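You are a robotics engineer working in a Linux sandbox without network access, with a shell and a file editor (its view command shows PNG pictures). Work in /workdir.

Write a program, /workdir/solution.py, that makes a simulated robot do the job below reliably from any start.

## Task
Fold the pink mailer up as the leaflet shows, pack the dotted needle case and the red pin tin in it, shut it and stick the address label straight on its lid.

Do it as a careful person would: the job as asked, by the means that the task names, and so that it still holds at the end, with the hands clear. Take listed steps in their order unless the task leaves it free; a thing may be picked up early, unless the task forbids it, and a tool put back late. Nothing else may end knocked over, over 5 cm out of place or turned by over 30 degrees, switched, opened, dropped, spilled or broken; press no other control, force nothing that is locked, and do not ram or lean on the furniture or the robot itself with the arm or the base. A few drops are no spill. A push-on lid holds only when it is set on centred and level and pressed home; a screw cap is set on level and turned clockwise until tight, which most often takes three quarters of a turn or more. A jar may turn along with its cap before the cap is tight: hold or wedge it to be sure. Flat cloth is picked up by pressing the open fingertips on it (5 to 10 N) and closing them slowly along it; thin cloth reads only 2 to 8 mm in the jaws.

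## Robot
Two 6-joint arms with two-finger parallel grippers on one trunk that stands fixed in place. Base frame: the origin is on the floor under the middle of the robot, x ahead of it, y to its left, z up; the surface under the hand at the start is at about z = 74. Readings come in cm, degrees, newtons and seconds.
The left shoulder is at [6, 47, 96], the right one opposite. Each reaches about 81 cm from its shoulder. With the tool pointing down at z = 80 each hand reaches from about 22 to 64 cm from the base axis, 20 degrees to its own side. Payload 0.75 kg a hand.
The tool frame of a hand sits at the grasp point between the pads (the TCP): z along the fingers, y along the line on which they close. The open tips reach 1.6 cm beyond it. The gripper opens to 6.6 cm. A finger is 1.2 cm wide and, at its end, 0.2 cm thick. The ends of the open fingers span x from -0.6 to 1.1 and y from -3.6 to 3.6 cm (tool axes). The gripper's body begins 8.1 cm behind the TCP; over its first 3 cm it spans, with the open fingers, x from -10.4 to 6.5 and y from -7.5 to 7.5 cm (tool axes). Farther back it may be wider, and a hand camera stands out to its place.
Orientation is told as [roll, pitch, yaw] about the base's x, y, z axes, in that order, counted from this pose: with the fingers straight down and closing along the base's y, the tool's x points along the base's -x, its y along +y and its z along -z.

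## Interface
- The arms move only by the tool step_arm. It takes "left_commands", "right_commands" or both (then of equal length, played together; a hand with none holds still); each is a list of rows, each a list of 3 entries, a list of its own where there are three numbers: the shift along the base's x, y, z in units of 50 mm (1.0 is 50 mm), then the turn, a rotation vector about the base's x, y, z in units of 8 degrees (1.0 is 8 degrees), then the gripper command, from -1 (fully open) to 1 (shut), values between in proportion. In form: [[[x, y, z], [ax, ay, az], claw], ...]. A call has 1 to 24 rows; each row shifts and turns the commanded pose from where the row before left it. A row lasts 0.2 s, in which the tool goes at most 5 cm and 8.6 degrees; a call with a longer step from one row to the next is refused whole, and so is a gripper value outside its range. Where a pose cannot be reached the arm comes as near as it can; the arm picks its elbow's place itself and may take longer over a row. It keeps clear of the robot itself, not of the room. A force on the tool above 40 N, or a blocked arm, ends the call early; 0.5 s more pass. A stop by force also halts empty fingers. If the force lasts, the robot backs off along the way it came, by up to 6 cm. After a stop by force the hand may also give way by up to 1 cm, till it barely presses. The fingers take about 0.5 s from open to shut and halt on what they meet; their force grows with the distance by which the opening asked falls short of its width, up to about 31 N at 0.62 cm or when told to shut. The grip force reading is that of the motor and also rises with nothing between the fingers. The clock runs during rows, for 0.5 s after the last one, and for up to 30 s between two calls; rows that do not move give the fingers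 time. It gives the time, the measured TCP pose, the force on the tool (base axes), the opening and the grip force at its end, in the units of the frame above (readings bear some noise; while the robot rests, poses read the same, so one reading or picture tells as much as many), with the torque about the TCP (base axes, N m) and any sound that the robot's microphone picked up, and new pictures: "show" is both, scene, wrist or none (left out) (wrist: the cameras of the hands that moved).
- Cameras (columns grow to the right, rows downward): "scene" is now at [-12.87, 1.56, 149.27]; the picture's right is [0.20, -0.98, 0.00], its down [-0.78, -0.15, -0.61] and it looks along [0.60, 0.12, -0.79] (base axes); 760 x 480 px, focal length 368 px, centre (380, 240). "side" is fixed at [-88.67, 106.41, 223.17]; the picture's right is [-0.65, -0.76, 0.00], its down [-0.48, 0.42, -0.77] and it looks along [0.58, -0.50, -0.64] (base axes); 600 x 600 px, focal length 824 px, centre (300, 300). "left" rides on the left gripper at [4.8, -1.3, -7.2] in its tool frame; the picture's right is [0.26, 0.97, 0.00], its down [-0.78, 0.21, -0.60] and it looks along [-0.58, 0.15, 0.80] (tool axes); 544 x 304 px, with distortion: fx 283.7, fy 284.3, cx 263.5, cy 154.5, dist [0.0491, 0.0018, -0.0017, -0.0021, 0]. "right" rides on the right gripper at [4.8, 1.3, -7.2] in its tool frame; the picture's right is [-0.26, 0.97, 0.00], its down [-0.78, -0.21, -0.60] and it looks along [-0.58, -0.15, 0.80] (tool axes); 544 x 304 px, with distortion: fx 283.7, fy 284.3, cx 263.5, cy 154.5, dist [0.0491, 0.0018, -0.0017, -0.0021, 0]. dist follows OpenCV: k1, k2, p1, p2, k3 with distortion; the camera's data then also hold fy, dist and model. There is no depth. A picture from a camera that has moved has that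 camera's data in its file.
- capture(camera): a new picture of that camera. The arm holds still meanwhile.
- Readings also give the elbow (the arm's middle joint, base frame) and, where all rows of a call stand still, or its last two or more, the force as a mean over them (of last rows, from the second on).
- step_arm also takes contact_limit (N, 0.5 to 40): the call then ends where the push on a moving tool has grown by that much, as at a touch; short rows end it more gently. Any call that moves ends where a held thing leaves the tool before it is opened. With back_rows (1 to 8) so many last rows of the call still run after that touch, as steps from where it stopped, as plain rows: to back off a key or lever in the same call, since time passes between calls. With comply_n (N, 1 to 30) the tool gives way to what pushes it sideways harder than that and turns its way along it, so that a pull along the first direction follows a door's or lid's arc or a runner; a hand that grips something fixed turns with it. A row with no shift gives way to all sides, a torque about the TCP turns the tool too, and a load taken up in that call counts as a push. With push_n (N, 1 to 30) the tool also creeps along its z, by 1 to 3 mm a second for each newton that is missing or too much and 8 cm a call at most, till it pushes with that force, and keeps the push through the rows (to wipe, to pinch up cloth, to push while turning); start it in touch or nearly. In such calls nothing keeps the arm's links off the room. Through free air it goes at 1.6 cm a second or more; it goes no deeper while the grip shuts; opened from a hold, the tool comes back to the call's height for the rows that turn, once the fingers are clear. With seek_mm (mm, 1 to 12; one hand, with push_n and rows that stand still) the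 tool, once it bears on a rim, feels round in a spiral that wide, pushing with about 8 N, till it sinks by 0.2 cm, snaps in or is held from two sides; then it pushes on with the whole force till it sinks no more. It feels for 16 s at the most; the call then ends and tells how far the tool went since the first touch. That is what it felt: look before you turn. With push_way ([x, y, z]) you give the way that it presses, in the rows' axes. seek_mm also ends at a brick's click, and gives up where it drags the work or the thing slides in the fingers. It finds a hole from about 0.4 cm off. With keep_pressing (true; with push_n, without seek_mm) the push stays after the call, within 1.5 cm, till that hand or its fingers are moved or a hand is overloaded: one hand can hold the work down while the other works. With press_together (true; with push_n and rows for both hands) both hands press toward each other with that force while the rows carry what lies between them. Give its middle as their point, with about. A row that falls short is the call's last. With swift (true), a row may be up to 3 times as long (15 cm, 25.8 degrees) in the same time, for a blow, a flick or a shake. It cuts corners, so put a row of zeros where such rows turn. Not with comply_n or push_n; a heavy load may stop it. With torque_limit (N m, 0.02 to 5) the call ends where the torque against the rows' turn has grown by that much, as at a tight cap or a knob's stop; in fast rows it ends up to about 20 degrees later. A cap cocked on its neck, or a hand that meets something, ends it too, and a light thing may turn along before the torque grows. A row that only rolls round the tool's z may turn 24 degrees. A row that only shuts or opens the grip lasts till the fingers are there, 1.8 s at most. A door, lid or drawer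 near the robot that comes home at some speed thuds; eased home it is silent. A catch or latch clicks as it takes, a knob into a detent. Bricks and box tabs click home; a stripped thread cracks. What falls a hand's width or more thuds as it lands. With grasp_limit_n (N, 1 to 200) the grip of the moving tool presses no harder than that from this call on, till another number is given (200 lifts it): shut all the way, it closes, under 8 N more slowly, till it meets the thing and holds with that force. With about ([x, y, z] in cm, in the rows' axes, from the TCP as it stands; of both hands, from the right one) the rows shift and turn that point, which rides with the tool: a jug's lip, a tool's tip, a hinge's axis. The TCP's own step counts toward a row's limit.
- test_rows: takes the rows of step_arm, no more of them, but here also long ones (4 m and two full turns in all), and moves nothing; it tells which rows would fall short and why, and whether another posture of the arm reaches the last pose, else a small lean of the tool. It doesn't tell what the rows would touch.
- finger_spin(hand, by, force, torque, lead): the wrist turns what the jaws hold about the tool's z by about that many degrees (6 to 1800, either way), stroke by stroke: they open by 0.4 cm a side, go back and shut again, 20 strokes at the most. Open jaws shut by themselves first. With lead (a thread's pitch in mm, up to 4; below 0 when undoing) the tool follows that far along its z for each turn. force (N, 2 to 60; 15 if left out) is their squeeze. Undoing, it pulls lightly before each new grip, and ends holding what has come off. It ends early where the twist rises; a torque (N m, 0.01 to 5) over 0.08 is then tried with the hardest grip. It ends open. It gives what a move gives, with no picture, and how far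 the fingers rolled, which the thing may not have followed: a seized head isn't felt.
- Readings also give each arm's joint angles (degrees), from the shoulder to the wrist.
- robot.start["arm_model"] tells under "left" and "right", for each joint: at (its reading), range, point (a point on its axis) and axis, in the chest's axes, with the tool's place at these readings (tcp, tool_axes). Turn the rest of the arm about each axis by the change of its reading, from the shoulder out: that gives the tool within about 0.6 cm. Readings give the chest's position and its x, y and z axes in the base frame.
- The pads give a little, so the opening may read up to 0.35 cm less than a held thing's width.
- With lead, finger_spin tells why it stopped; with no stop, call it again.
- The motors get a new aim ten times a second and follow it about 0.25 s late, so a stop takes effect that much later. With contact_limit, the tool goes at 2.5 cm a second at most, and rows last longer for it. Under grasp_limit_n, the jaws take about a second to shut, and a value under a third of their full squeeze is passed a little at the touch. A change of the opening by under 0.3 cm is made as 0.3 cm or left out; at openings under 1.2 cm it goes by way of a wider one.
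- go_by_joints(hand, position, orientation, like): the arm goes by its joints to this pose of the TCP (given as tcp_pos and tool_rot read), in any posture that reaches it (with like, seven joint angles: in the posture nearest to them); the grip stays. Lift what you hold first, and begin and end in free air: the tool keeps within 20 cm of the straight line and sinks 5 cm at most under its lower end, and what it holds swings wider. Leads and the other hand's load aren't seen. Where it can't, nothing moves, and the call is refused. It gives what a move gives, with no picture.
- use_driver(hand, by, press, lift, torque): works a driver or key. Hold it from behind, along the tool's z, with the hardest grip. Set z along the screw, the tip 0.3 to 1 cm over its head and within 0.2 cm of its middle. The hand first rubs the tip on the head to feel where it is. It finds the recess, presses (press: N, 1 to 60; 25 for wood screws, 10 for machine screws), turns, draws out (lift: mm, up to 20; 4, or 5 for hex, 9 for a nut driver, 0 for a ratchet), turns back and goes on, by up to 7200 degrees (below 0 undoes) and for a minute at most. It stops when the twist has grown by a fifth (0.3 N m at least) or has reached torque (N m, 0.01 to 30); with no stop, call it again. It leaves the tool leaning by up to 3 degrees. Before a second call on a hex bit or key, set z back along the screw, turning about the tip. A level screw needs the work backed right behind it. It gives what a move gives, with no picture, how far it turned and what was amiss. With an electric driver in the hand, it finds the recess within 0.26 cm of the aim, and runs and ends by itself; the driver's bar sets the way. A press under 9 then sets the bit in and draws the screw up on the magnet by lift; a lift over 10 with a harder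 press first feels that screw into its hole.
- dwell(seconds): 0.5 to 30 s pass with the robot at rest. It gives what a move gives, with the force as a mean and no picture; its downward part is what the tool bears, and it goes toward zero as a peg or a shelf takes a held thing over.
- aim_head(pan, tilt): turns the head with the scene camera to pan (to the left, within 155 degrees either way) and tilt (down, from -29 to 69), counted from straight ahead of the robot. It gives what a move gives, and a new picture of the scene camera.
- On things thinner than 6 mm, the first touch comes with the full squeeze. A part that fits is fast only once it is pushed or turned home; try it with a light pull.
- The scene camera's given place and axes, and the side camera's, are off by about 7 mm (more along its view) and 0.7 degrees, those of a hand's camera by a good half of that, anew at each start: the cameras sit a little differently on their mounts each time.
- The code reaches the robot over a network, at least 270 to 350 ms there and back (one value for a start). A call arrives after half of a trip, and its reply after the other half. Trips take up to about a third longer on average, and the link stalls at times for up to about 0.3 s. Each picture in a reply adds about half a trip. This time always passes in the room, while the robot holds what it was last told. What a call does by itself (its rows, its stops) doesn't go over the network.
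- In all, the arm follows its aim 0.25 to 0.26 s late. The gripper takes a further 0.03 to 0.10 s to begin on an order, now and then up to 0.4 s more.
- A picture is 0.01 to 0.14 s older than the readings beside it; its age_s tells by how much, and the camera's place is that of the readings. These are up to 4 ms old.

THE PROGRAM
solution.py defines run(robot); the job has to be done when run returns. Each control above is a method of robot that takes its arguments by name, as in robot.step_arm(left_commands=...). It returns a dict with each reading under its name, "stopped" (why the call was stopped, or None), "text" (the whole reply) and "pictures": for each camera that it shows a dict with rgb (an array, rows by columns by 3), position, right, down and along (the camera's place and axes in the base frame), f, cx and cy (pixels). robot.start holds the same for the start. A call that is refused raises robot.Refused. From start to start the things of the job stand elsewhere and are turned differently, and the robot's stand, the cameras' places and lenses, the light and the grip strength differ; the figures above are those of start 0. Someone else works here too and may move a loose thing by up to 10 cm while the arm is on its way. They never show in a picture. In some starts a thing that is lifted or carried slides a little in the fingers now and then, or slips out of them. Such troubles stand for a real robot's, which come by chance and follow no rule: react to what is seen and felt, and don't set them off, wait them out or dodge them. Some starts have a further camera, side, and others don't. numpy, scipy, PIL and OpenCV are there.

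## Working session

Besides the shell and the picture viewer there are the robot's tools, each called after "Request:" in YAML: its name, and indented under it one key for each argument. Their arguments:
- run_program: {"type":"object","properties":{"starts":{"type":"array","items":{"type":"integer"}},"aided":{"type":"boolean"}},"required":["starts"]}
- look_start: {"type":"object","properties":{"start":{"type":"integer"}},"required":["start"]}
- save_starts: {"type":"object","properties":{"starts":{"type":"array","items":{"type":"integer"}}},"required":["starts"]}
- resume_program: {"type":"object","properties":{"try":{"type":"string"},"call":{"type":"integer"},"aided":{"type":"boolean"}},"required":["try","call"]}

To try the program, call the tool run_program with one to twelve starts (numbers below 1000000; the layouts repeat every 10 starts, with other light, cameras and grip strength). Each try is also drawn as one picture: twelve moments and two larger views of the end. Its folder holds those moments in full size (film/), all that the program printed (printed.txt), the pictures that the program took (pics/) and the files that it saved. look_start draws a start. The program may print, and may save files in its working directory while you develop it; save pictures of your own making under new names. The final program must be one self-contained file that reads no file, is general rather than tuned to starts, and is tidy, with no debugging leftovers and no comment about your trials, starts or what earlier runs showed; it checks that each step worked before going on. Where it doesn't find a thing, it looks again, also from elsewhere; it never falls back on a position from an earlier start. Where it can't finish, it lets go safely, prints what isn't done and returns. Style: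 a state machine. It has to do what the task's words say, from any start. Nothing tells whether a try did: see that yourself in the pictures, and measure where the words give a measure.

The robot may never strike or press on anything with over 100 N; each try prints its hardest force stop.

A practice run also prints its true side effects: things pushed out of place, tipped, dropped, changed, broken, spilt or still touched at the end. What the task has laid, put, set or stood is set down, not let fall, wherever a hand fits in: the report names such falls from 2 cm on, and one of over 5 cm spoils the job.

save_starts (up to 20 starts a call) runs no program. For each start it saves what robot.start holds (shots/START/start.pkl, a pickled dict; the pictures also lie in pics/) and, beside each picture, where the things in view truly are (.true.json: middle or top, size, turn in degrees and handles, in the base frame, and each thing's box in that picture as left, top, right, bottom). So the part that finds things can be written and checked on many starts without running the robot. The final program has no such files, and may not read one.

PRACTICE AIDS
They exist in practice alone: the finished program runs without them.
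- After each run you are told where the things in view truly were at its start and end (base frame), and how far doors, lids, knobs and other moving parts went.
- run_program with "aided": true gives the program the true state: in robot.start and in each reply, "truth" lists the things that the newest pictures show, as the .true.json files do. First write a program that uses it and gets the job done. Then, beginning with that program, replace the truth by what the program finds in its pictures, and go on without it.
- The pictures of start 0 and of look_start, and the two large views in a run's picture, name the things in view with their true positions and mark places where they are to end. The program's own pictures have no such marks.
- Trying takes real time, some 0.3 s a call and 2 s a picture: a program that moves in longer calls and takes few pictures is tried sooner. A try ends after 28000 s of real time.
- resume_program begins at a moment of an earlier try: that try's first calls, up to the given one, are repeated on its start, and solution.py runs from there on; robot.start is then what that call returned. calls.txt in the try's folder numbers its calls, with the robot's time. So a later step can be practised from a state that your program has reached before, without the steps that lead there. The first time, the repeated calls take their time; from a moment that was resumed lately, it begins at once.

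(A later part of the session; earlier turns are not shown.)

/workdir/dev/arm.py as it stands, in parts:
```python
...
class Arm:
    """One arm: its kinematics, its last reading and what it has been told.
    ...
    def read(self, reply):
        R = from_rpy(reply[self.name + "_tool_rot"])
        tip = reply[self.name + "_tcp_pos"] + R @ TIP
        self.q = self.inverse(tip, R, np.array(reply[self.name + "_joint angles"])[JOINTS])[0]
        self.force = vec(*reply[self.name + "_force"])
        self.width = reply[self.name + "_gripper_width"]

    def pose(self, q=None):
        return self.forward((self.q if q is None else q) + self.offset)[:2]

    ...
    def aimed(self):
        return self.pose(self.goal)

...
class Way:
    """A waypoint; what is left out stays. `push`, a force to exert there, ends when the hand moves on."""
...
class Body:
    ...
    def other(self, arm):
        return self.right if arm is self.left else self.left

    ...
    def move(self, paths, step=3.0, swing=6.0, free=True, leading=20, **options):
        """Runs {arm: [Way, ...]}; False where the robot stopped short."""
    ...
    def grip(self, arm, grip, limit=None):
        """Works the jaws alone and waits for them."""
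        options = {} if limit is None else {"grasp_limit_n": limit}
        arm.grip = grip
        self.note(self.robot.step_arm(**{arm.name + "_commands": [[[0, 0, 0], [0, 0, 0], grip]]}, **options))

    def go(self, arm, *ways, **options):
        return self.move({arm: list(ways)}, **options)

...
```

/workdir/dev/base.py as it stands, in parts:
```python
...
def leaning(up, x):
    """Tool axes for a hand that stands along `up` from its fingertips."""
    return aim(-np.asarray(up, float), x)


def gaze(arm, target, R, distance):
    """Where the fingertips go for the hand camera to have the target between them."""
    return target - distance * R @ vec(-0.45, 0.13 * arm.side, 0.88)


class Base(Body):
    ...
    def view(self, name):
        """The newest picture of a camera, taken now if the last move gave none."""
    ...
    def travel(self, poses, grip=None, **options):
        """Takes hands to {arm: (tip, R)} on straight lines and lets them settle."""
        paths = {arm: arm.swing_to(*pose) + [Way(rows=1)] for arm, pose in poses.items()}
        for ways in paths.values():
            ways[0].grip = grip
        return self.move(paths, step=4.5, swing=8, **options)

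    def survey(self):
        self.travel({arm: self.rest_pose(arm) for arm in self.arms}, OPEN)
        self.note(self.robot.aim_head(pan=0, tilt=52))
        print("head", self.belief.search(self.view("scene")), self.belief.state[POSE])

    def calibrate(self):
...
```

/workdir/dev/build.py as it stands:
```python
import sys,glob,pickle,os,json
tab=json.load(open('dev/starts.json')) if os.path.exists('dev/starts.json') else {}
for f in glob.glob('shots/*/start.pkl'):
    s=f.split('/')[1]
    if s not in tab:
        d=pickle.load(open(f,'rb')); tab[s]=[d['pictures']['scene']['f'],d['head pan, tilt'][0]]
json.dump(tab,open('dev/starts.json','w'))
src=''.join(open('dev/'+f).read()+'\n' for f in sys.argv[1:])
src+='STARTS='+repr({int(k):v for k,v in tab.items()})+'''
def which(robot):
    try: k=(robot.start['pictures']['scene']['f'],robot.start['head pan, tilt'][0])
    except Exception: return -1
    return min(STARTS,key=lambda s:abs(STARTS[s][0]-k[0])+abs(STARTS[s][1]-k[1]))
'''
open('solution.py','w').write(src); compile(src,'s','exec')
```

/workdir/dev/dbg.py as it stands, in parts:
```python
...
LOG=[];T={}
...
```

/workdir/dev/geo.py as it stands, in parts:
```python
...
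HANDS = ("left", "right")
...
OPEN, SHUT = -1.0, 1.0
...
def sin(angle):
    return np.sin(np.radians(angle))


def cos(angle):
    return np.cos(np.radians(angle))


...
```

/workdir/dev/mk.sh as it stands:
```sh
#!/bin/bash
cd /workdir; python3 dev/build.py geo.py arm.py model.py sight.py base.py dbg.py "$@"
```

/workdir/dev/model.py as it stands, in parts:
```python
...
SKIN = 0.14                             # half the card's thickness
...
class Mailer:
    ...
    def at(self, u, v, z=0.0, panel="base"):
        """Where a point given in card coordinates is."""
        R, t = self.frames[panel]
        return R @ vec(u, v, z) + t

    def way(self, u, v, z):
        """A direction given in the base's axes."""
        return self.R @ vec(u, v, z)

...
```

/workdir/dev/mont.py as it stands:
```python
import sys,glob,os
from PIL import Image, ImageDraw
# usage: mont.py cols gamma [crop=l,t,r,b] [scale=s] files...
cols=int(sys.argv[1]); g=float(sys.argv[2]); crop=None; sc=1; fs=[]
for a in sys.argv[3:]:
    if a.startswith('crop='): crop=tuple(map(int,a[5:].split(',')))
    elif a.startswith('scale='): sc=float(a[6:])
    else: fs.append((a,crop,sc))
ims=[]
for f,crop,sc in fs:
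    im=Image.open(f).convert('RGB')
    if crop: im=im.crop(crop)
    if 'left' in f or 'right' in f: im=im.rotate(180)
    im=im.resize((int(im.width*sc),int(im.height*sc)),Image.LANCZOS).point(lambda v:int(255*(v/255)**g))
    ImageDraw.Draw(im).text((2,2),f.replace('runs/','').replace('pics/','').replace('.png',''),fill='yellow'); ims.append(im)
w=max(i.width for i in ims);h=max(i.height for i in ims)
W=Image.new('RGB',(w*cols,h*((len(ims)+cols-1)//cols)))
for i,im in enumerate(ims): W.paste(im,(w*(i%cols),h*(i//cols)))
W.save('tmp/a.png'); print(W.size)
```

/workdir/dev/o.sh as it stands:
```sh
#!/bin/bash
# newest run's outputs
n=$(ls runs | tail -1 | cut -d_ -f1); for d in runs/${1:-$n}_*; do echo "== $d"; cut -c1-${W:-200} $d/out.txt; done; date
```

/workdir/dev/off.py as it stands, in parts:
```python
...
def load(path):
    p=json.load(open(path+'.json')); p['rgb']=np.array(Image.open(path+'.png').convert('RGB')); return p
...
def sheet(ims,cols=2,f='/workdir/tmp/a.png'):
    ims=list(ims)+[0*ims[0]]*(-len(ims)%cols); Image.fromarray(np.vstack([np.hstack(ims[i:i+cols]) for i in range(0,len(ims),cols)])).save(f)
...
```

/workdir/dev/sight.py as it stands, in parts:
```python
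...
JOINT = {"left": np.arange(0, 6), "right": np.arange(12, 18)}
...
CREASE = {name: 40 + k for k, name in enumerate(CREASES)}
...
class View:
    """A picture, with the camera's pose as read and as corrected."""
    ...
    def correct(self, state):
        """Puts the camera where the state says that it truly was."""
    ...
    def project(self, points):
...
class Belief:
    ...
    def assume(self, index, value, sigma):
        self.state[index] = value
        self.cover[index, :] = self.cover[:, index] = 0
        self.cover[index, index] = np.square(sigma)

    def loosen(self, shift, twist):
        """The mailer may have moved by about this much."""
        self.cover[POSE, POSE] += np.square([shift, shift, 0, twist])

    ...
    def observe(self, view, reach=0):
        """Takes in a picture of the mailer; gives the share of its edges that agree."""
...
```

Request:
run_program:
  starts: [7,9,5]

```text
start 7: the program ran to its end; ended at 203 s after 60 calls; force stops 1, the hardest at 40 N; side effects: none; picture: runs/025_start7/film.png
truly, at the start (base frame, cm): pink mailer middle [34.7, 1.0, 75.0], turned -95.0 degrees; dotted needle case middle [54.7, 28.7, 75.7], turned 35.0 degrees; pink mailer inside top [35.1, 1.0, 75.2], turned -95.0 degrees; red pin tin middle [31.1, 30.2, 75.7], turned 161.0 degrees; address label middle [40.8, -32.6, 82.4], turned -91.0 degrees; pink mailer left inner wall middle [36.2, 18.1, 75.0], turned to -0.0 degrees (shut 90.0, open 0.0); pink mailer left wall top middle [35.9, 15.2, 75.0], turned to -0.0 degrees (shut 90.0, open 0.0); pink mailer left outer wall middle [35.7, 12.1, 75.0], turned to 0.0 degrees (shut 90.0, open 0.0); pink mailer right wall top middle [33.5, -13.1, 75.0], turned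 to -0.0 degrees (shut 90.0, open 0.0); pink mailer left back ear middle [43.3, 10.6, 75.0], turned to 0.0 degrees (shut 90.0, open 0.0); pink mailer right outer wall middle [33.8, -10.0, 75.0], turned to 0.0 degrees (shut 90.0, open 0.0); pink mailer right inner wall middle [33.3, -16.1, 75.0], turned to -0.0 degrees (shut 90.0, open 0.0); pink mailer left front ear middle [27.9, 11.9, 75.0], turned to -0.0 degrees (shut 90.0, open 0.0); pink mailer right front ear middle [26.1, -8.5, 75.0], turned to -0.0 degrees (shut 90.0, open 0.0); pink mailer right back ear middle [41.6, -9.8, 75.0], turned to 0.0 degrees (shut 90.0, open 0.0); black project board middle [40.9, -3.6, 74.4], turned -91.0 degrees
truly, at the end (base frame, cm): pink mailer middle [34.9, 0.9, 75.0], turned -96.0 degrees; dotted needle case middle [54.7, 28.7, 75.7], turned 35.0 degrees; pink mailer inside top [35.3, 0.9, 75.2], turned -96.0 degrees; red pin tin middle [31.2, 30.2, 75.7], turned 161.0 degrees; address label middle [40.8, -32.7, 82.4], turned -91.0 degrees; pink mailer right outer wall middle [33.8, -10.2, 75.1], turned to 0.5 degrees (shut 90.0, open 0.0); pink mailer right front ear middle [26.2, -8.5, 75.5], turned to 11.7 degrees (shut 90.0, open 0.0); pink mailer front wall middle [27.1, 1.7, 75.1], turned to 0.1 degrees (shut 90.0, open 0.0); pink mailer right wall top middle [33.5, -13.2, 75.1], turned to -0.4 degrees (shut 90.0, open 0.0); black project board middle [40.9, -3.6, 74.4], turned -91.0 degrees; pink mailer right back ear middle [41.6, -10.0, 75.3], turned to 5.7 degrees (shut 90.0, open 0.0); pink mailer right inner wall middle [33.2, -16.2, 75.1], turned to -0.5 degrees (shut 90.0, open 0.0); pink mailer left inner wall middle [36.5, 17.3, 76.8], turned to 41.0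 degrees (shut 90.0, open 0.0); pink mailer back wall middle [42.8, 0.1, 75.0], turned to 0.0 degrees (shut 90.0, open 0.0); pink mailer left front ear middle [28.2, 11.8, 75.7], turned to 15.6 degrees (shut 90.0, open 0.0); pink mailer left wall top middle [36.3, 15.0, 75.1], turned to 0.6 degrees (shut 90.0, open 0.0)
truly, parts that move: pink mailer left inner wall turns from 90 (shut) to 0 (open) degrees: -0 at the start, -0 to 86.8 on the way, 41 at the end; pink mailer left wall top turns from 90 (shut) to 0 (open) degrees: -0 at the start, -0 to 6.6 on the way, 0.6 at the end; pink mailer left outer wall turns from 90 (shut) to 0 (open) degrees: 0 at the start, -0.1 to 0.2 on the way, -0 at the end; pink mailer right wall top turns from 90 (shut) to 0 (open) degrees: -0 at the start, -0.5 to 3.9 on the way, -0.4 at the end; pink mailer left back ear turns from 90 (shut) to 0 (open) degrees: 0 at the start, 0 to 3.1 on the way, 0.5 at the end; pink mailer right outer wall turns from 90 (shut) to 0 (open) degrees: 0 at the start, 0 to 2.3 on the way, 0.5 at the end; pink mailer right inner wall turns from 90 (shut) to 0 (open) degrees: -0 at the start, -0.5 to 3.8 on the way, -0.5 at the end; pink mailer left front ear turns from 90 (shut) to 0 (open) degrees: -0 at the start, -0.1 to 39.6 on the way, 15.6 at the end

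start 9: the program ran to its end; ended at 204 s after 60 calls; force stops 0; side effects: none; picture: runs/025_start9/film.png
truly, at the start (base frame, cm): pink mailer middle [40.2, 1.2, 75.0], turned -92.0 degrees; dotted needle case middle [63.4, 25.4, 75.7], turned -116.0 degrees; pink mailer inside top [40.6, 1.2, 75.2], turned -92.0 degrees; red pin tin middle [31.4, 24.9, 75.7], turned -109.0 degrees; address label middle [46.9, -28.0, 82.4], turned -92.0 degrees; pink mailer right front ear middle [32.2, -8.8, 75.0], turned to -0.0 degrees (shut 90.0, open 0.0); pink mailer right outer wall middle [39.9, -9.8, 75.0], turned to 0.0 degrees (shut 90.0, open 0.0); pink mailer right wall top middle [39.8, -12.9, 75.0], turned to -0.0 degrees (shut 90.0, open 0.0); pink mailer right inner wall middle [39.7, -15.9, 75.0], turned to -0.0 degrees (shut 90.0, open 0.0); pink mailer front wall middle [32.3, 1.5, 75.0], turned to 0.0 degrees (shut 90.0, open 0.0); pink mailer right back ear middle [47.7, -9.2, 75.0], turned to 0.0 degrees (shut 90.0, open 0.0); pink mailer back wall middle [48.1, 1.0, 75.0], turned to -0.0 degrees (shut 90.0, open 0.0); black project board middle [47.2, 1.0, 74.4], turned -92.0 degrees; pink mailer left front ear middle [32.7, 11.7, 75.0], turned to -0.0 degrees (shut 90.0, open 0.0); pink mailer left inner wall middle [40.7, 18.4, 75.0], turned to -0.0 degrees (shut 90.0, open 0.0); pink mailer right lid wing middle [55.6, -8.4, 75.0], turned to 0.0 degrees (shut 90.0, open 0.0)
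truly, at the end (base frame, cm): pink mailer middle [40.7, 1.4, 75.0], turned -95.0 degrees; dotted needle case middle [63.4, 25.4, 75.7], turned -116.0 degrees; pink mailer inside top [41.1, 1.4, 75.2], turned -95.0 degrees; red pin tin middle [31.4, 24.9, 75.7], turned -109.0 degrees; address label middle [46.9, -28.0, 82.4], turned -92.0 degrees; pink mailer right outer wall middle [39.8, -9.6, 75.1], turned to 0.4 degrees (shut 90.0, open 0.0); pink mailer right front ear middle [32.1, -8.1, 75.1], turned to 0.2 degrees (shut 90.0, open 0.0); pink mailer front wall middle [32.8, 2.1, 75.1], turned to 0.1 degrees (shut 90.0, open 0.0); pink mailer right wall top middle [39.5, -12.7, 75.1], turned to 1.2 degrees (shut 90.0, open 0.0); pink mailer right back ear middle [47.6, -9.4, 75.1], turned to 0.2 degrees (shut 90.0, open 0.0); pink mailer right inner wall middle [39.2, -15.7, 75.2], turned to 1.3 degrees (shut 90.0, open 0.0); black project board middle [47.2, 1.0, 74.4], turned -92.0 degrees; pink mailer back wall middle [48.6, 0.8, 75.0], turned to 0.0 degrees (shut 90.0, open 0.0); pink mailer left inner wall middle [42.1, 18.5, 75.1], turned to -0.4 degrees (shut 90.0, open 0.0); pink mailer left wall top middle [41.8, 15.6, 75.1], turned to -0.3 degrees (shut 90.0, open 0.0); pink mailer left front ear middle [33.8, 12.3, 75.1], turned to 0.2 degrees (shut 90.0, open 0.0)
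truly, parts that move: pink mailer right front ear turns from 90 (shut) to 0 (open) degrees: -0 at the start, -0.1 to 3.2 on the way, 0.2 at the end; pink mailer right outer wall turns from 90 (shut) to 0 (open) degrees: 0 at the start, 0 to 0.5 on the way, 0.4 at the end; pink mailer right wall top turns from 90 (shut) to 0 (open) degrees: -0 at the start, -0 to 1.3 on the way, 1.2 at the end; pink mailer right inner wall turns from 90 (shut) to 0 (open) degrees: -0 at the start, -0 to 1.3 on the way, 1.3 at the end; pink mailer front wall turns from 90 (shut) to 0 (open) degrees: 0 at the start, 0 to 0.1 on the way, 0.1 at the end; pink mailer right back ear turns from 90 (shut) to 0 (open) degrees: 0 at the start, 0 to 1.3 on the way, 0.2 at the end; pink mailer back wall turns from 90 (shut) to 0 (open) degrees: -0 at the start, -0 to 0.1 on the way, 0 at the end; pink mailer left front ear turns from 90 (shut) to 0 (open) degrees: -0 at the start, -0 to 3.3 on the way, 0.2 at the end

start 5: the program ran to its end; ended at 201 s after 60 calls; force stops 0; side effects: none; picture: runs/025_start5/film.png
truly, at the start (base frame, cm): pink mailer middle [39.4, -9.0, 75.0], turned -90.0 degrees; dotted needle case middle [58.7, 27.3, 75.7], turned 93.0 degrees; pink mailer inside top [39.8, -9.0, 75.2], turned -90.0 degrees; red pin tin middle [42.6, 28.8, 75.3], turned 34.0 degrees; address label middle [47.1, -37.9, 82.4], turned -90.0 degrees; pink mailer right front ear middle [31.7, -19.2, 75.0], turned to -0.0 degrees (shut 90.0, open 0.0); pink mailer front wall middle [31.6, -9.0, 75.0], turned to 0.0 degrees (shut 90.0, open 0.0); pink mailer right outer wall middle [39.5, -20.1, 75.0], turned to -0.0 degrees (shut 90.0, open 0.0); pink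 mailer right wall top middle [39.5, -23.2, 75.0], turned to -0.0 degrees (shut 90.0, open 0.0); pink mailer right inner wall middle [39.5, -26.2, 75.0], turned to -0.0 degrees (shut 90.0, open 0.0); pink mailer left front ear middle [31.6, 1.2, 75.0], turned to -0.0 degrees (shut 90.0, open 0.0); pink mailer right back ear middle [47.2, -19.2, 75.0], turned to 0.0 degrees (shut 90.0, open 0.0); pink mailer left inner wall middle [39.3, 8.2, 75.0], turned to -0.0 degrees (shut 90.0, open 0.0); pink mailer back wall middle [47.3, -8.9, 75.0], turned to -0.0 degrees (shut 90.0, open 0.0); black project board middle [46.4, -8.9, 74.4], turned -90.0 degrees; pink mailer left wall top middle [39.4, 5.2, 75.0], turned to -0.0 degrees (shut 90.0, open 0.0)
truly, at the end (base frame, cm): pink mailer middle [39.9, -8.8, 75.0], turned -94.0 degrees; dotted needle case middle [58.7, 27.4, 75.6], turned 93.0 degrees; pink mailer inside top [40.3, -8.9, 75.2], turned -94.0 degrees; red pin tin middle [42.6, 28.9, 75.3], turned 33.0 degrees; address label middle [47.1, -38.0, 82.4], turned -90.0 degrees; pink mailer right outer wall middle [39.2, -19.9, 75.1], turned to 0.1 degrees (shut 90.0, open 0.0); pink mailer right front ear middle [31.5, -18.5, 75.1], turned to 0.8 degrees (shut 90.0, open 0.0); pink mailer front wall middle [32.1, -8.3, 75.1], turned to 0.1 degrees (shut 90.0, open 0.0); pink mailer right wall top middle [39.0, -23.0, 75.1], turned to 0.7 degrees (shut 90.0, open 0.0); pink mailer right inner wall middle [38.9, -25.3, 76.9], turned to 42.6 degrees (shut 90.0, open 0.0); black project board middle [46.4, -9.0, 74.4], turned -90.0 degrees; pink mailer right back ear middle [47.0, -19.6, 75.1], turned to 0.7 degrees (shut 90.0, open 0.0); pink mailer back wall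 middle [47.8, -9.4, 75.0], turned to 0.0 degrees (shut 90.0, open 0.0); pink mailer left inner wall middle [41.1, 8.3, 75.1], turned to 0.7 degrees (shut 90.0, open 0.0); pink mailer left wall top middle [40.9, 5.3, 75.1], turned to -1.1 degrees (shut 90.0, open 0.0); pink mailer left front ear middle [32.9, 1.9, 75.1], turned to 0.1 degrees (shut 90.0, open 0.0)
truly, parts that move: pink mailer right front ear turns from 90 (shut) to 0 (open) degrees: -0 at the start, -0.1 to 0.9 on the way, 0.8 at the end; pink mailer front wall turns from 90 (shut) to 0 (open) degrees: 0 at the start, 0 to 0.1 on the way, 0.1 at the end; pink mailer right outer wall turns from 90 (shut) to 0 (open) degrees: -0 at the start, -0.1 to 0.1 on the way, 0.1 at the end; pink mailer right wall top turns from 90 (shut) to 0 (open) degrees: -0 at the start, -0 to 6.7 on the way, 0.7 at the end; pink mailer right inner wall turns from 90 (shut) to 0 (open) degrees: -0 at the start, -0 to 87.3 on the way, 42.6 at the end; pink mailer left front ear turns from 90 (shut) to 0 (open) degrees: -0 at the start, -0.1 to 6.4 on the way, 0.1 at the end; pink mailer right back ear turns from 90 (shut) to 0 (open) degrees: 0 at the start, 0 to 1.6 on the way, 0.7 at the end; pink mailer left inner wall turns from 90 (shut) to 0 (open) degrees: -0 at the start, -5.4 to 0.7 on the way, 0.7 at the end
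```

```bash
cd /workdir; W=260 dev/o.sh
```

```text
== runs/025_start5
model head 0.9966887417218543 [ 38.25  -9.7   75.22 -90.32]
('back ear', 1) E [ 0.91 -0.28  0.35] slide [-0.15  0.39 -0.11] [15.19 -5.62  7.9 ] shut [-0.15  0.39 -0.11] 6.59 25: [-0.19 -0.03  0.03] 6.59 75: [-3.59 -0.6   2.24] 6.59 => [2] 0.94
('back ear', -1) F [ 0.79 -0.17  0.82] slide [-0.13  0.95  0.1 ] [10.71 -0.78  1.8 ] shut [-0.21  0.94 -0.06] 6.32 25: [-0.32  0.68  0.28] 4.9 75: [-1.08  2.04  1.78] 4.94 => [5] 0.95
('front ear', 1) A [ 1.08 -0.25  0.83] slide [-0.02  0.73 -0.  ] [13.32 -1.89  4.1 ] shut [-0.08  0.8  -0.02] 6.48 25: [-1.86 -0.34  1.31] 5.09 75: [-6.5  -0.09  3.95] 0.0 => [1] 0.89
('front ear', -1) B [ 0.94 -0.16  0.74] slide [-0.08  0.96 -0.05] [19.67 -2.87  8.3 ] shut [-0.14  1.02 -0.06] 6.56 25: [-0.21  1.01  0.4 ] 5.74 75: [-4.79 -0.34  2.17] 3.94 => [0] 0.97
('rim', 1) C [0.78 0.06 0.81] slide [0.11 0.87 0.2 ] [14.19 -1.1   2.2 ] shut [0.06 0.91 0.13] 6.46 25: [-0.24  0.34  1.5 ] 6.22 75: [-5.31  0.36  5.34] 4.22 => [16, 27, 0] 0.94
('rim', -1) D [ 0.85 -0.2   0.76] slide [-0.    0.23 -0.18] [15.64 -3.3   8.6 ] shut [-0.13  0.34 -0.16] 6.42 25: [-0.15  0.31  0.73] 6.05 75: [-5.51 -0.42  3.75] 4.11 => [-1, 2, 0] 1.0
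real 717
== runs/025_start7
model head 0.9967213114754099 [ 34.42   1.35  75.   -94.29]
('back ear', 1) A [ 0.97 -0.23  0.38] slide [-0.19  0.41 -0.08] [11.76 -1.55  4.1 ] shut [-0.27  0.51 -0.12] 6.45 25: [-0.32  0.43  0.25] 5.24 75: [-5.85 -0.29  3.1 ] 1.89 => [7] 0.97
('back ear', -1) C [ 0.88 -0.13  0.56] slide [-0.1   0.71  0.1 ] [16.06 -6.44  9.4 ] shut [-0.16  0.88  0.13] 6.32 25: [-0.27  0.46  0.34] 4.74 75: [-6.34 -0.62  3.28] 0.53 => [2] 1.0
   ! 33 stopped in row 1 (right hand): the force on the tool passed its limit at 40 N (the readings are from after the stop); the commanded pose is now the measured one
('front ear', 1) B [0.96 0.05 0.8 ] slide [-0.34  0.59 -0.05] [18.08 -1.39  8.1 ] shut [-0.39  0.6  -0.04] 6.51 25: [-0.5   0.49  0.68] 5.49 75: [-1.39  0.7   2.38] 5.86 => [12] 0.92
('front ear', -1) D [ 0.74 -0.07  0.53] slide [-0.03  0.44  0.03] [17.73 -3.97  6.9 ] shut [-0.09  0.57  0.02] 6.51 25: [-0.14  0.48  0.77] 6.2 75: [-1.28  0.98  2.91] 6.48 => [16] 0.9
('rim', 1) E [ 0.76 -0.1   0.68] slide [-0.11  0.65 -0.  ] [20.37 -0.96  8.8 ] shut [-0.11  0.65 -0.  ] 6.6 25: [-0.21  0.54  1.13] 6.6 75: [-4.1  -0.24  3.75] 6.6 => [0, 0, 0] 1.0
('rim', -1) F [ 0.83 -0.13  0.52] slide [0.15 0.66 0.33] [14.89 -1.91  0.6 ] shut [0.12 0.82 0.4 ] 6.45 25: [-0.19  0.01  1.64] 6.42 75: [-5.52 -0.02  5.55] 3.91 => [13, 29, 0] 0.96
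real 720
== runs/025_start9
model head 0.9966996699669967 [ 39.39   0.16  75.3  -92.07]
('back ear', 1) C [ 0.9  -0.17  0.34] slide [-0.24  0.55 -0.03] [15.54 -4.    8.1 ] shut [-0.34  0.66 -0.01] 6.44 25: [-0.41  0.45  0.05] 4.88 75: [-5.14 -0.62  2.32] 2.74 => [3] 0.95
('back ear', -1) D [ 0.62 -0.24  0.78] slide [-0.16  0.34 -0.04] [16.07 -6.83  8.5 ] shut [-0.25  0.5  -0.02] 6.43 25: [-0.3   0.45  0.47] 5.45 75: [-0.8   1.34  1.67] 5.38 => [6] 0.98
('front ear', 1) E [0.86 0.09 0.97] slide [-0.24  0.65  0.01] [18.41 -2.99  8.3 ] shut [-0.24  0.65  0.01] 6.61 25: [-0.26  0.14  0.3 ] 6.61 75: [-3.3  -0.22  2.32] 6.61 => [1] 0.9
('front ear', -1) F [0.74 0.14 0.74] slide [0.08 0.51 0.39] [14.52 -0.39  2.  ] shut [0.   0.79 0.51] 6.35 25: [-2.34 -1.31  1.87] 4.79 75: [-6.03 -0.49  5.11] 0.0 => [0] 0.95
('rim', 1) A [ 0.81 -0.02  0.75] slide [-0.08  0.69  0.17] [12.44 -0.99  1.2 ] shut [-0.16  0.77  0.1 ] 6.37 25: [-2.32 -0.76  1.68] 4.75 75: [-7.36 -0.32  4.64] 0.0 => [-1, 4, 1] 0.95
('rim', -1) B [ 0.78 -0.11  0.74] slide [0.17 0.65 0.04] [17.9  -5.24 12.4 ] shut [0.07 0.75 0.04] 6.53 25: [0.07 0.37 0.72] 5.74 75: [-6.02 -0.57  3.68] 3.01 => [-1, 1, 0] 1.0
real 711
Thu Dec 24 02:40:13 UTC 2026
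```

```bash
cd /workdir; python3 dev/mont.py 2 0.55 scale=1.2 runs/024_start9/pics/08[678]_left.png crop=300,120,560,330 scale=2.0 runs/024_start9/pics/087_scene.png
```

```text
(1304, 840)
```

View /workdir/tmp/a.png

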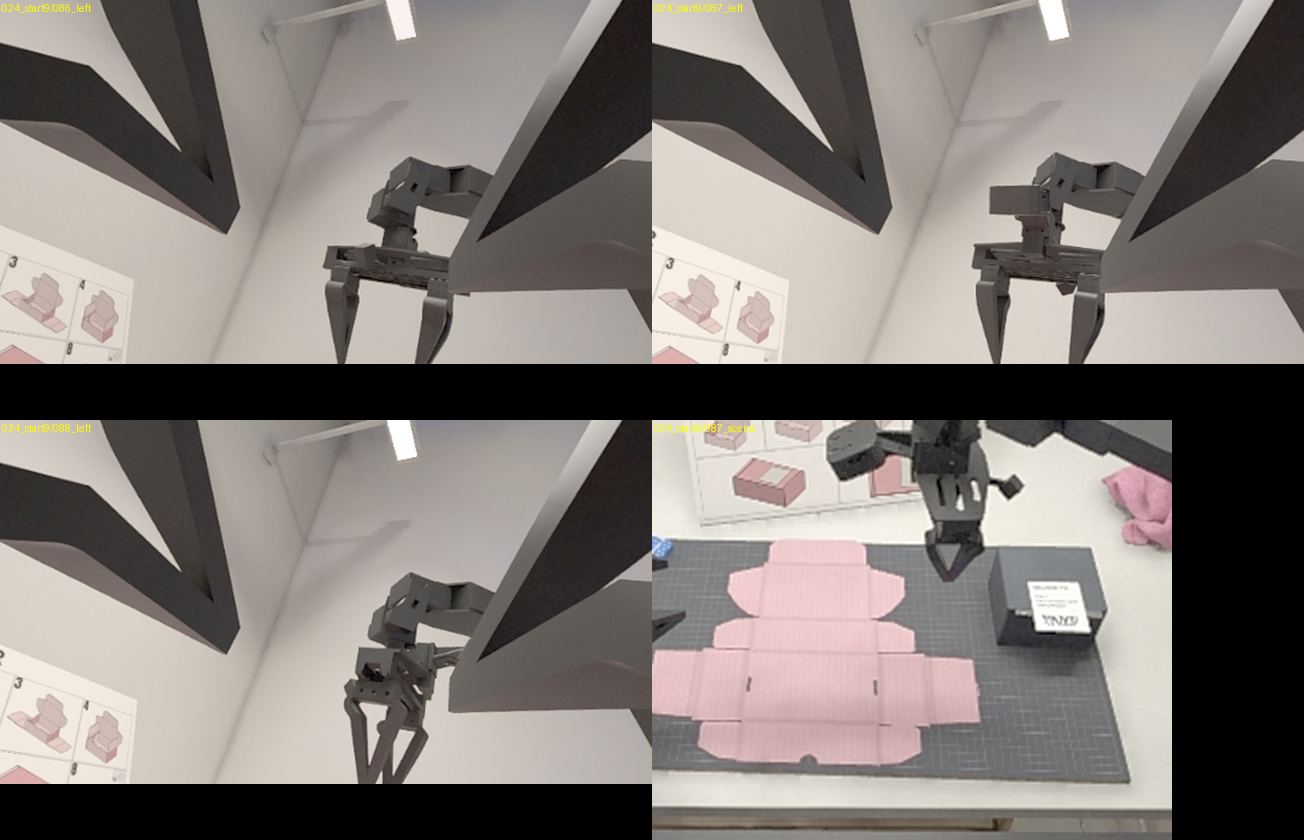

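```bash
cd /workdir; cat > dev/hull.py <<'E'
def hand_points(width,side):
    """points on the hand, relative to the fingertips' middle, tool axes"""
    P=[]
    for d in np.arange(0,9.1,1.0):
        hx=min(0.6+0.33*d,2.9); ty=min(0.2+0.24*d,2.0)
        P+=[(x*hx-0.3*d/8,s*(width/2+t*ty),-d) for x in (-1,1) for s in (-1,1) for t in (0,1)]
    P+=[(x-.3,y,-d) for x in (-2.8,0,2.8) for y in np.linspace(-7.5,7.5,9) for d in (9.7,12)]
    P+=[(x-.3,y-1.3*side,-d) for x in (3.5,5,6.5) for y in (-1,1) for d in (8.3,10.3)]
    P+=[(x-.3,y,-d) for x,d in ((-10.4,12.3),(-8.5,11.5),(-6.5,13.4),(-9.5,14.5),(-5.8,15.5),(-4.5,14)) for y in (-2.1,2.1)]
    P+=[(x,y,-d) for x in (-2.5,2.5) for y in (-2.8,2.8) for d in (14,17,20,23)]
    return np.array(P)
E
cat > tmp/t.py <<'E'
exec(open('dev/off.py').read()); exec(open('dev/hull.py').read())
st=pickle.load(open('shots/9/start.pkl','rb')); L,R=[Arm(n,st) for n in HANDS]
ims=[]
for g in (65,66,68):
    state,ql,qr,pics=pickle.load(open(f'runs/024_start9/g{g}.pkl','rb')); L.q=ql; R.q=qr; R.offset=state[JOINT['right']]
    tip,A=R.pose(); P=tip+hand_points(6.6,-1)@A.T
    for name,arm,sc in (('left',L,2.5),('scene',None,4)):
        v=View(name,pics[name],arm); v.correct(state); px=v.project(P); c=px.mean(0)
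        M=np.array([[sc,0,220-sc*c[0]],[0,sc,220-sc*c[1]]]); im=cv2.warpAffine((255*(v.rgb/255)**.5).astype(np.uint8),M,(440,440),flags=cv2.INTER_CUBIC)
        for p in px*sc+M[:,2]: cv2.circle(im,tuple(np.int32(p)),2,(0,255,0),-1)
        ims.append(im[::-1,::-1] if arm else im)
sheet(ims[0::2]+ims[1::2],3)
E
python3 tmp/t.py
cat > dev/e19.py <<'E'
def main(robot):
    b=Base(robot); L,R=b.arms; s=which(robot.r)
    b.survey(); b.calibrate()
    P=dict(A=(15,3,.6,4,.25),B=(25,3,.6,4,.25),C=(15,2,.4,3,.5),D=(10,3,.8,6,.25),E=(20,2,.4,5,.6))
    seq=iter({7:'ACBDEAB',9:'CDEABCD',5:'EABCDEA'}[s])
    jobs=[("front",2.8,-10.6,(0,-1)),(("back ear",1),12.68,7.3,(1,0)),(("back ear",-1),-12.68,7.3,(-1,0)),(("front ear",1),12.68,-7.5,(1,0)),(("front ear",-1),-12.68,-7.5,(-1,0)),
          (("inner",1),19.69,-2.6,(1,0)),(("inner",-1),-19.69,-2.6,(-1,0))]
    for (name,eu,ev,o) in jobs[1:]+jobs[:1]:
        key=next(seq); tilt,pn,over,jaw,step=P[key]
        box=b.box; side=np.sign(eu); arm=R if side>0 else L; oth=b.other(arm); out=box.way(*o,0); along=box.v if o[0] else box.u
        Rr=leaning(Z*cos(tilt)+out*sin(tilt),-along); y=Rr[:,1]*np.sign(Rr[:,1]@out)
        hold=box.at(-5*side,ev,SKIN); Rh=leaning(Z*cos(25)-out*sin(25),out)
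        if name=='front': hold=box.at(2,4.5,SKIN); Rh=leaning(box.way(-.6,.15,.8),box.way(1,-.3,0))
        edge=box.at(eu,ev,-SKIN); p=edge+.7*out-3.3*y
        b.move({a:[Way(a.aimed[0]+Z*max(0,84-a.tip[2]))] for a in b.arms})
        b.travel({oth:(hold+3*Z,Rh),arm:(p+3*Z,Rr)},OPEN); oth.grip=SHUT
        b.move({oth:[Way(hold,rows=3),Way(push=-20*Z,rows=2)],arm:[Way(p+.5*Z,rows=3)]},grasp_limit_n=200)
        F=np.array([out,along,Z]); ft=lambda:F@(arm.tip+y*arm.width/2-edge)
        a0=p+.5*Z-(.7+over)*out
        b.go(arm,Way(rows=5),Way(a0,rows=11),Way(rows=2),free=False,push_n=pn,push_way=[0,0,-1])
        t1=ft(); F1=F@arm.force
        b.grip(arm,SHUT,jaw); t2=ft(); w=arm.width; F2=F@arm.force
        b.go(arm,Way(a0+3*Z),step=step,free=False); t3=ft(); w3=arm.width; F3=F@arm.force
        b.go(arm,Way(a0+6*Z-1*out),step=step*1.5,free=False); t4=ft(); w4=arm.width
        b.move({oth:[Way(rows=3),Way(hold+3*Z)],arm:[Way(arm.tip+2*out+1*Z,grip=OPEN,rows=3),Way(arm.tip+5*out+5*Z)]},grasp_limit_n=200)
        Rv=leaning(Z*cos(15)+out*sin(15),-along); tgt=edge-2*out
        b.travel({arm:(gaze(arm,tgt,Rv,11),Rv)},show='wrist')
        names=[name]+([("rim",side),("outer",side)] if name[0]=='inner' else [])
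        for n in names: b.belief.assume(CREASE[n],20 if n==name else 2,20 if n==name else 4)
        b.belief.loosen(.3,1); pickle.dump((b.belief.state,b.belief.cover,arm.name,arm.q,b.reply['pictures']),open(f'v{len(LOG)-1}.pkl','wb'))
        sh=b.belief.observe(b.view(arm.name),20)
        print(name,key,'slide',t1,F1,'shut',t2,w,round(F2[0]),'3:',t3,w3,round(F3[0]),'6:',t4,w4,'=>',[round(b.box.angle[n]) for n in names],round(sh,2))
E
dev/mk.sh e19.py
```

```text
(no output)
```

Request:
run_program:
  starts: [7,9,5]

```text
start 7: the program ran to its end; ended at 230 s after 74 calls; force stops 0; side effects: none; picture: runs/026_start7/film.png
truly, at the start (base frame, cm): pink mailer middle [34.7, 1.0, 75.0], turned -95.0 degrees; dotted needle case middle [54.7, 28.7, 75.7], turned 35.0 degrees; pink mailer inside top [35.1, 1.0, 75.2], turned -95.0 degrees; red pin tin middle [31.1, 30.2, 75.7], turned 161.0 degrees; address label middle [40.8, -32.6, 82.4], turned -91.0 degrees; pink mailer left inner wall middle [36.2, 18.1, 75.0], turned to -0.0 degrees (shut 90.0, open 0.0); pink mailer left wall top middle [35.9, 15.2, 75.0], turned to -0.0 degrees (shut 90.0, open 0.0); pink mailer left outer wall middle [35.7, 12.1, 75.0], turned to 0.0 degrees (shut 90.0, open 0.0); pink mailer right wall top middle [33.5, -13.1, 75.0], turned to -0.0 degrees (shut 90.0, open 0.0); pink mailer left back ear middle [43.3, 10.6, 75.0], turned to 0.0 degrees (shut 90.0, open 0.0); pink mailer right outer wall middle [33.8, -10.0, 75.0], turned to 0.0 degrees (shut 90.0, open 0.0); pink mailer right inner wall middle [33.3, -16.1, 75.0], turned to -0.0 degrees (shut 90.0, open 0.0); pink mailer left front ear middle [27.9, 11.9, 75.0], turned to -0.0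 degrees (shut 90.0, open 0.0); pink mailer right front ear middle [26.1, -8.5, 75.0], turned to -0.0 degrees (shut 90.0, open 0.0); pink mailer right back ear middle [41.6, -9.8, 75.0], turned to 0.0 degrees (shut 90.0, open 0.0); black project board middle [40.9, -3.6, 74.4], turned -91.0 degrees
truly, at the end (base frame, cm): pink mailer middle [34.8, 0.9, 75.0], turned -95.0 degrees; dotted needle case middle [54.7, 28.7, 75.7], turned 35.0 degrees; pink mailer inside top [35.2, 0.9, 75.2], turned -95.0 degrees; red pin tin middle [31.1, 30.2, 75.7], turned 161.0 degrees; address label middle [40.8, -32.6, 82.4], turned -91.0 degrees; pink mailer back wall middle [42.7, 0.2, 75.0], turned to 0.0 degrees (shut 90.0, open 0.0); black project board middle [40.9, -3.6, 74.4], turned -91.0 degrees; pink mailer right back ear middle [41.6, -10.0, 75.1], turned to 0.2 degrees (shut 90.0, open 0.0); pink mailer lid middle [50.4, -0.5, 75.0], turned to 0.0 degrees (shut 90.0, open 0.0); pink mailer front wall middle [27.0, 1.7, 75.1], turned to 0.1 degrees (shut 90.0, open 0.0); pink mailer left back ear middle [43.5, 10.4, 75.0], turned to 0.1 degrees (shut 90.0, open 0.0); pink mailer right outer wall middle [33.8, -10.1, 75.1], turned to 0.1 degrees (shut 90.0, open 0.0); pink mailer left outer wall middle [35.9, 12.0, 75.1], turned to 0.4 degrees (shut 90.0, open 0.0); pink mailer right lid wing middle [49.6, -9.7, 75.1], turned to 0.2 degrees (shut 90.0, open 0.0); pink mailer left front ear middle [28.0, 11.8, 75.3], turned to 6.3 degrees (shut 90.0, open 0.0); pink mailer left lid wing middle [51.3, 8.6, 75.1], turned to 0.2 degrees (shut 90.0, open 0.0)
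truly, parts that move: pink mailer left inner wall turns from 90 (shut) to 0 (open) degrees: -0 at the start, -0.3 to -0 on the way, -0.3 at the end; pink mailer left wall top turns from 90 (shut) to 0 (open) degrees: -0 at the start, -0.4 to -0 on the way, -0.4 at the end; pink mailer left outer wall turns from 90 (shut) to 0 (open) degrees: 0 at the start, 0 to 0.4 on the way, 0.4 at the end; pink mailer right wall top turns from 90 (shut) to 0 (open) degrees: -0 at the start, -0 to 0.3 on the way, 0.3 at the end; pink mailer left back ear turns from 90 (shut) to 0 (open) degrees: 0 at the start, 0 to 0.3 on the way, 0.1 at the end; pink mailer right outer wall turns from 90 (shut) to 0 (open) degrees: 0 at the start, 0 to 0.1 on the way, 0.1 at the end; pink mailer right inner wall turns from 90 (shut) to 0 (open) degrees: -0 at the start, -0 to 0.4 on the way, 0.4 at the end; pink mailer left front ear turns from 90 (shut) to 0 (open) degrees: -0 at the start, -0 to 6.3 on the way, 6.3 at the end

start 9: the program ran to its end; ended at 215 s after 70 calls; force stops 0; side effects: none; picture: runs/026_start9/film.png
truly, at the start (base frame, cm): pink mailer middle [40.2, 1.2, 75.0], turned -92.0 degrees; dotted needle case middle [63.4, 25.4, 75.7], turned -116.0 degrees; pink mailer inside top [40.6, 1.2, 75.2], turned -92.0 degrees; red pin tin middle [31.4, 24.9, 75.7], turned -109.0 degrees; address label middle [46.9, -28.0, 82.4], turned -92.0 degrees; pink mailer right front ear middle [32.2, -8.8, 75.0], turned to -0.0 degrees (shut 90.0, open 0.0); pink mailer right outer wall middle [39.9, -9.8, 75.0], turned to 0.0 degrees (shut 90.0, open 0.0); pink mailer right wall top middle [39.8, -12.9, 75.0], turned to -0.0 degrees (shut 90.0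, open 0.0); pink mailer right inner wall middle [39.7, -15.9, 75.0], turned to -0.0 degrees (shut 90.0, open 0.0); pink mailer front wall middle [32.3, 1.5, 75.0], turned to 0.0 degrees (shut 90.0, open 0.0); pink mailer right back ear middle [47.7, -9.2, 75.0], turned to 0.0 degrees (shut 90.0, open 0.0); pink mailer back wall middle [48.1, 1.0, 75.0], turned to -0.0 degrees (shut 90.0, open 0.0); black project board middle [47.2, 1.0, 74.4], turned -92.0 degrees; pink mailer left front ear middle [32.7, 11.7, 75.0], turned to -0.0 degrees (shut 90.0, open 0.0); pink mailer left inner wall middle [40.7, 18.4, 75.0], turned to -0.0 degrees (shut 90.0, open 0.0); pink mailer right lid wing middle [55.6, -8.4, 75.0], turned to 0.0 degrees (shut 90.0, open 0.0)
truly, at the end (base frame, cm): pink mailer middle [40.4, 1.4, 75.1], turned -93.0 degrees; dotted needle case middle [63.4, 25.4, 75.7], turned -116.0 degrees; pink mailer inside top [40.8, 1.3, 75.2], turned -93.0 degrees; red pin tin middle [31.4, 24.9, 75.7], turned -109.0 degrees; address label middle [46.9, -28.0, 82.4], turned -92.0 degrees; black project board middle [47.2, 1.0, 74.4], turned -92.0 degrees; pink mailer back wall middle [48.3, 0.9, 75.0], turned to 0.1 degrees (shut 90.0, open 0.0); pink mailer right back ear middle [47.6, -9.3, 75.1], turned to 0.2 degrees (shut 90.0, open 0.0); pink mailer front wall middle [32.6, 1.8, 75.1], turned to -0.1 degrees (shut 90.0, open 0.0); pink mailer lid middle [56.0, 0.4, 75.1], turned to -0.0 degrees (shut 90.0, open 0.0); pink mailer left back ear middle [48.8, 11.1, 75.2], turned to 4.4 degrees (shut 90.0, open 0.0); pink mailer right outer wall middle [39.8, -9.7, 75.1], turned to 0.6 degrees (shut 90.0, open 0.0); pink mailer left outer wall middle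 [41.1, 12.4, 75.1], turned to 0.4 degrees (shut 90.0, open 0.0); pink mailer left front ear middle [33.3, 12.0, 75.1], turned to 0.1 degrees (shut 90.0, open 0.0); pink mailer right lid wing middle [55.5, -8.7, 75.1], turned to 0.1 degrees (shut 90.0, open 0.0); pink mailer right wall top middle [39.6, -12.8, 75.1], turned to 0.8 degrees (shut 90.0, open 0.0)
truly, parts that move: pink mailer right front ear turns from 90 (shut) to 0 (open) degrees: -0 at the start, -0 to 0.1 on the way, 0.1 at the end; pink mailer right outer wall turns from 90 (shut) to 0 (open) degrees: 0 at the start, 0 to 0.8 on the way, 0.6 at the end; pink mailer right wall top turns from 90 (shut) to 0 (open) degrees: -0 at the start, -0 to 0.9 on the way, 0.8 at the end; pink mailer right inner wall turns from 90 (shut) to 0 (open) degrees: -0 at the start, -0 to 0.9 on the way, 0.9 at the end; pink mailer front wall turns from 90 (shut) to 0 (open) degrees: 0 at the start, -0.1 to 0.1 on the way, -0.1 at the end; pink mailer right back ear turns from 90 (shut) to 0 (open) degrees: 0 at the start, 0 to 0.2 on the way, 0.2 at the end; pink mailer back wall turns from 90 (shut) to 0 (open) degrees: -0 at the start, -0 to 0.6 on the way, 0.1 at the end; pink mailer left front ear turns from 90 (shut) to 0 (open) degrees: -0 at the start, -0 to 0.1 on the way, 0.1 at the end

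start 5: the program ran to its end; ended at 212 s after 70 calls; force stops 0; side effects: none; picture: runs/026_start5/film.png
truly, at the start (base frame, cm): pink mailer middle [39.4, -9.0, 75.0], turned -90.0 degrees; dotted needle case middle [58.7, 27.3, 75.7], turned 93.0 degrees; pink mailer inside top [39.8, -9.0, 75.2], turned -90.0 degrees; red pin tin middle [42.6, 28.8, 75.3], turned 34.0 degrees; address label middle [47.1, -37.9, 82.4], turned -90.0 degrees; pink mailer right front ear middle [31.7, -19.2, 75.0], turned to -0.0 degrees (shut 90.0, open 0.0); pink mailer front wall middle [31.6, -9.0, 75.0], turned to 0.0 degrees (shut 90.0, open 0.0); pink mailer right outer wall middle [39.5, -20.1, 75.0], turned to -0.0 degrees (shut 90.0, open 0.0); pink mailer right wall top middle [39.5, -23.2, 75.0], turned to -0.0 degrees (shut 90.0, open 0.0); pink mailer right inner wall middle [39.5, -26.2, 75.0], turned to -0.0 degrees (shut 90.0, open 0.0); pink mailer left front ear middle [31.6, 1.2, 75.0], turned to -0.0 degrees (shut 90.0, open 0.0); pink mailer right back ear middle [47.2, -19.2, 75.0], turned to 0.0 degrees (shut 90.0, open 0.0); pink mailer left inner wall middle [39.3, 8.2, 75.0], turned to -0.0 degrees (shut 90.0, open 0.0); pink mailer back wall middle [47.3, -8.9, 75.0], turned to -0.0 degrees (shut 90.0, open 0.0); black project board middle [46.4, -8.9, 74.4], turned -90.0 degrees; pink mailer left wall top middle [39.4, 5.2, 75.0], turned to -0.0 degrees (shut 90.0, open 0.0)
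truly, at the end (base frame, cm): pink mailer middle [39.3, -8.3, 75.0], turned -90.0 degrees; dotted needle case middle [58.7, 27.4, 75.7], turned 92.0 degrees; pink mailer inside top [39.7, -8.3, 75.2], turned -90.0 degrees; red pin tin middle [42.6, 28.9, 75.3], turned 34.0 degrees; address label middle [47.1, -37.9, 82.4], turned -90.0 degrees; black project board middle [46.4, -8.9, 74.4], turned -90.0 degrees; pink mailer back wall middle [47.2, -8.2, 75.0], turned to -0.0 degrees (shut 90.0, open 0.0); pink mailer left back ear middle [47.0, 2.0, 75.2], turned to 4.1 degrees (shut 90.0, open 0.0); pink mailer right back ear middle [47.1, -18.4, 75.1], turned to 0.9 degrees (shut 90.0, open 0.0); pink mailer front wall middle [31.5, -8.3, 75.1], turned to 1.1 degrees (shut 90.0, open 0.0); pink mailer lid middle [55.0, -8.2, 75.1], turned to 0.0 degrees (shut 90.0, open 0.0); pink mailer left outer wall middle [39.3, 2.8, 75.1], turned to 0.1 degrees (shut 90.0, open 0.0); pink mailer right outer wall middle [39.4, -19.4, 75.1], turned to 0.3 degrees (shut 90.0, open 0.0); pink mailer left front ear middle [31.5, 1.9, 75.1], turned to 0.1 degrees (shut 90.0, open 0.0); pink mailer left wall top middle [39.3, 5.9, 75.1], turned to 0.9 degrees (shut 90.0, open 0.0); pink mailer left lid wing middle [55.0, 1.0, 75.1], turned to 0.1 degrees (shut 90.0, open 0.0)
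truly, parts that move: pink mailer right front ear turns from 90 (shut) to 0 (open) degrees: -0 at the start, -0 to 0.5 on the way, 0.4 at the end; pink mailer front wall turns from 90 (shut) to 0 (open) degrees: 0 at the start, -0.1 to 1.1 on the way, 1.1 at the end; pink mailer right outer wall turns from 90 (shut) to 0 (open) degrees: -0 at the start, -0 to 0.4 on the way, 0.3 at the end; pink mailer right wall top turns from 90 (shut) to 0 (open) degrees: -0 at the start, -0.4 to -0 on the way, -0.3 at the end; pink mailer right inner wall turns from 90 (shut) to 0 (open) degrees: -0 at the start, -0.2 to -0 on the way, -0.2 at the end; pink mailer left front ear turns from 90 (shut) to 0 (open) degrees: -0 at the start, -0 to 0.1 on the way, 0.1 at the end; pink mailer right back ear turns from 90 (shut) to 0 (open) degrees: 0 at the start, 0 to 1.7 on the way, 0.9 at the end; pink mailer left inner wall turns from 90 (shut) to 0 (open) degrees: -0 at the start, -0 to 1.1 on the way, 1.1 at the end
```

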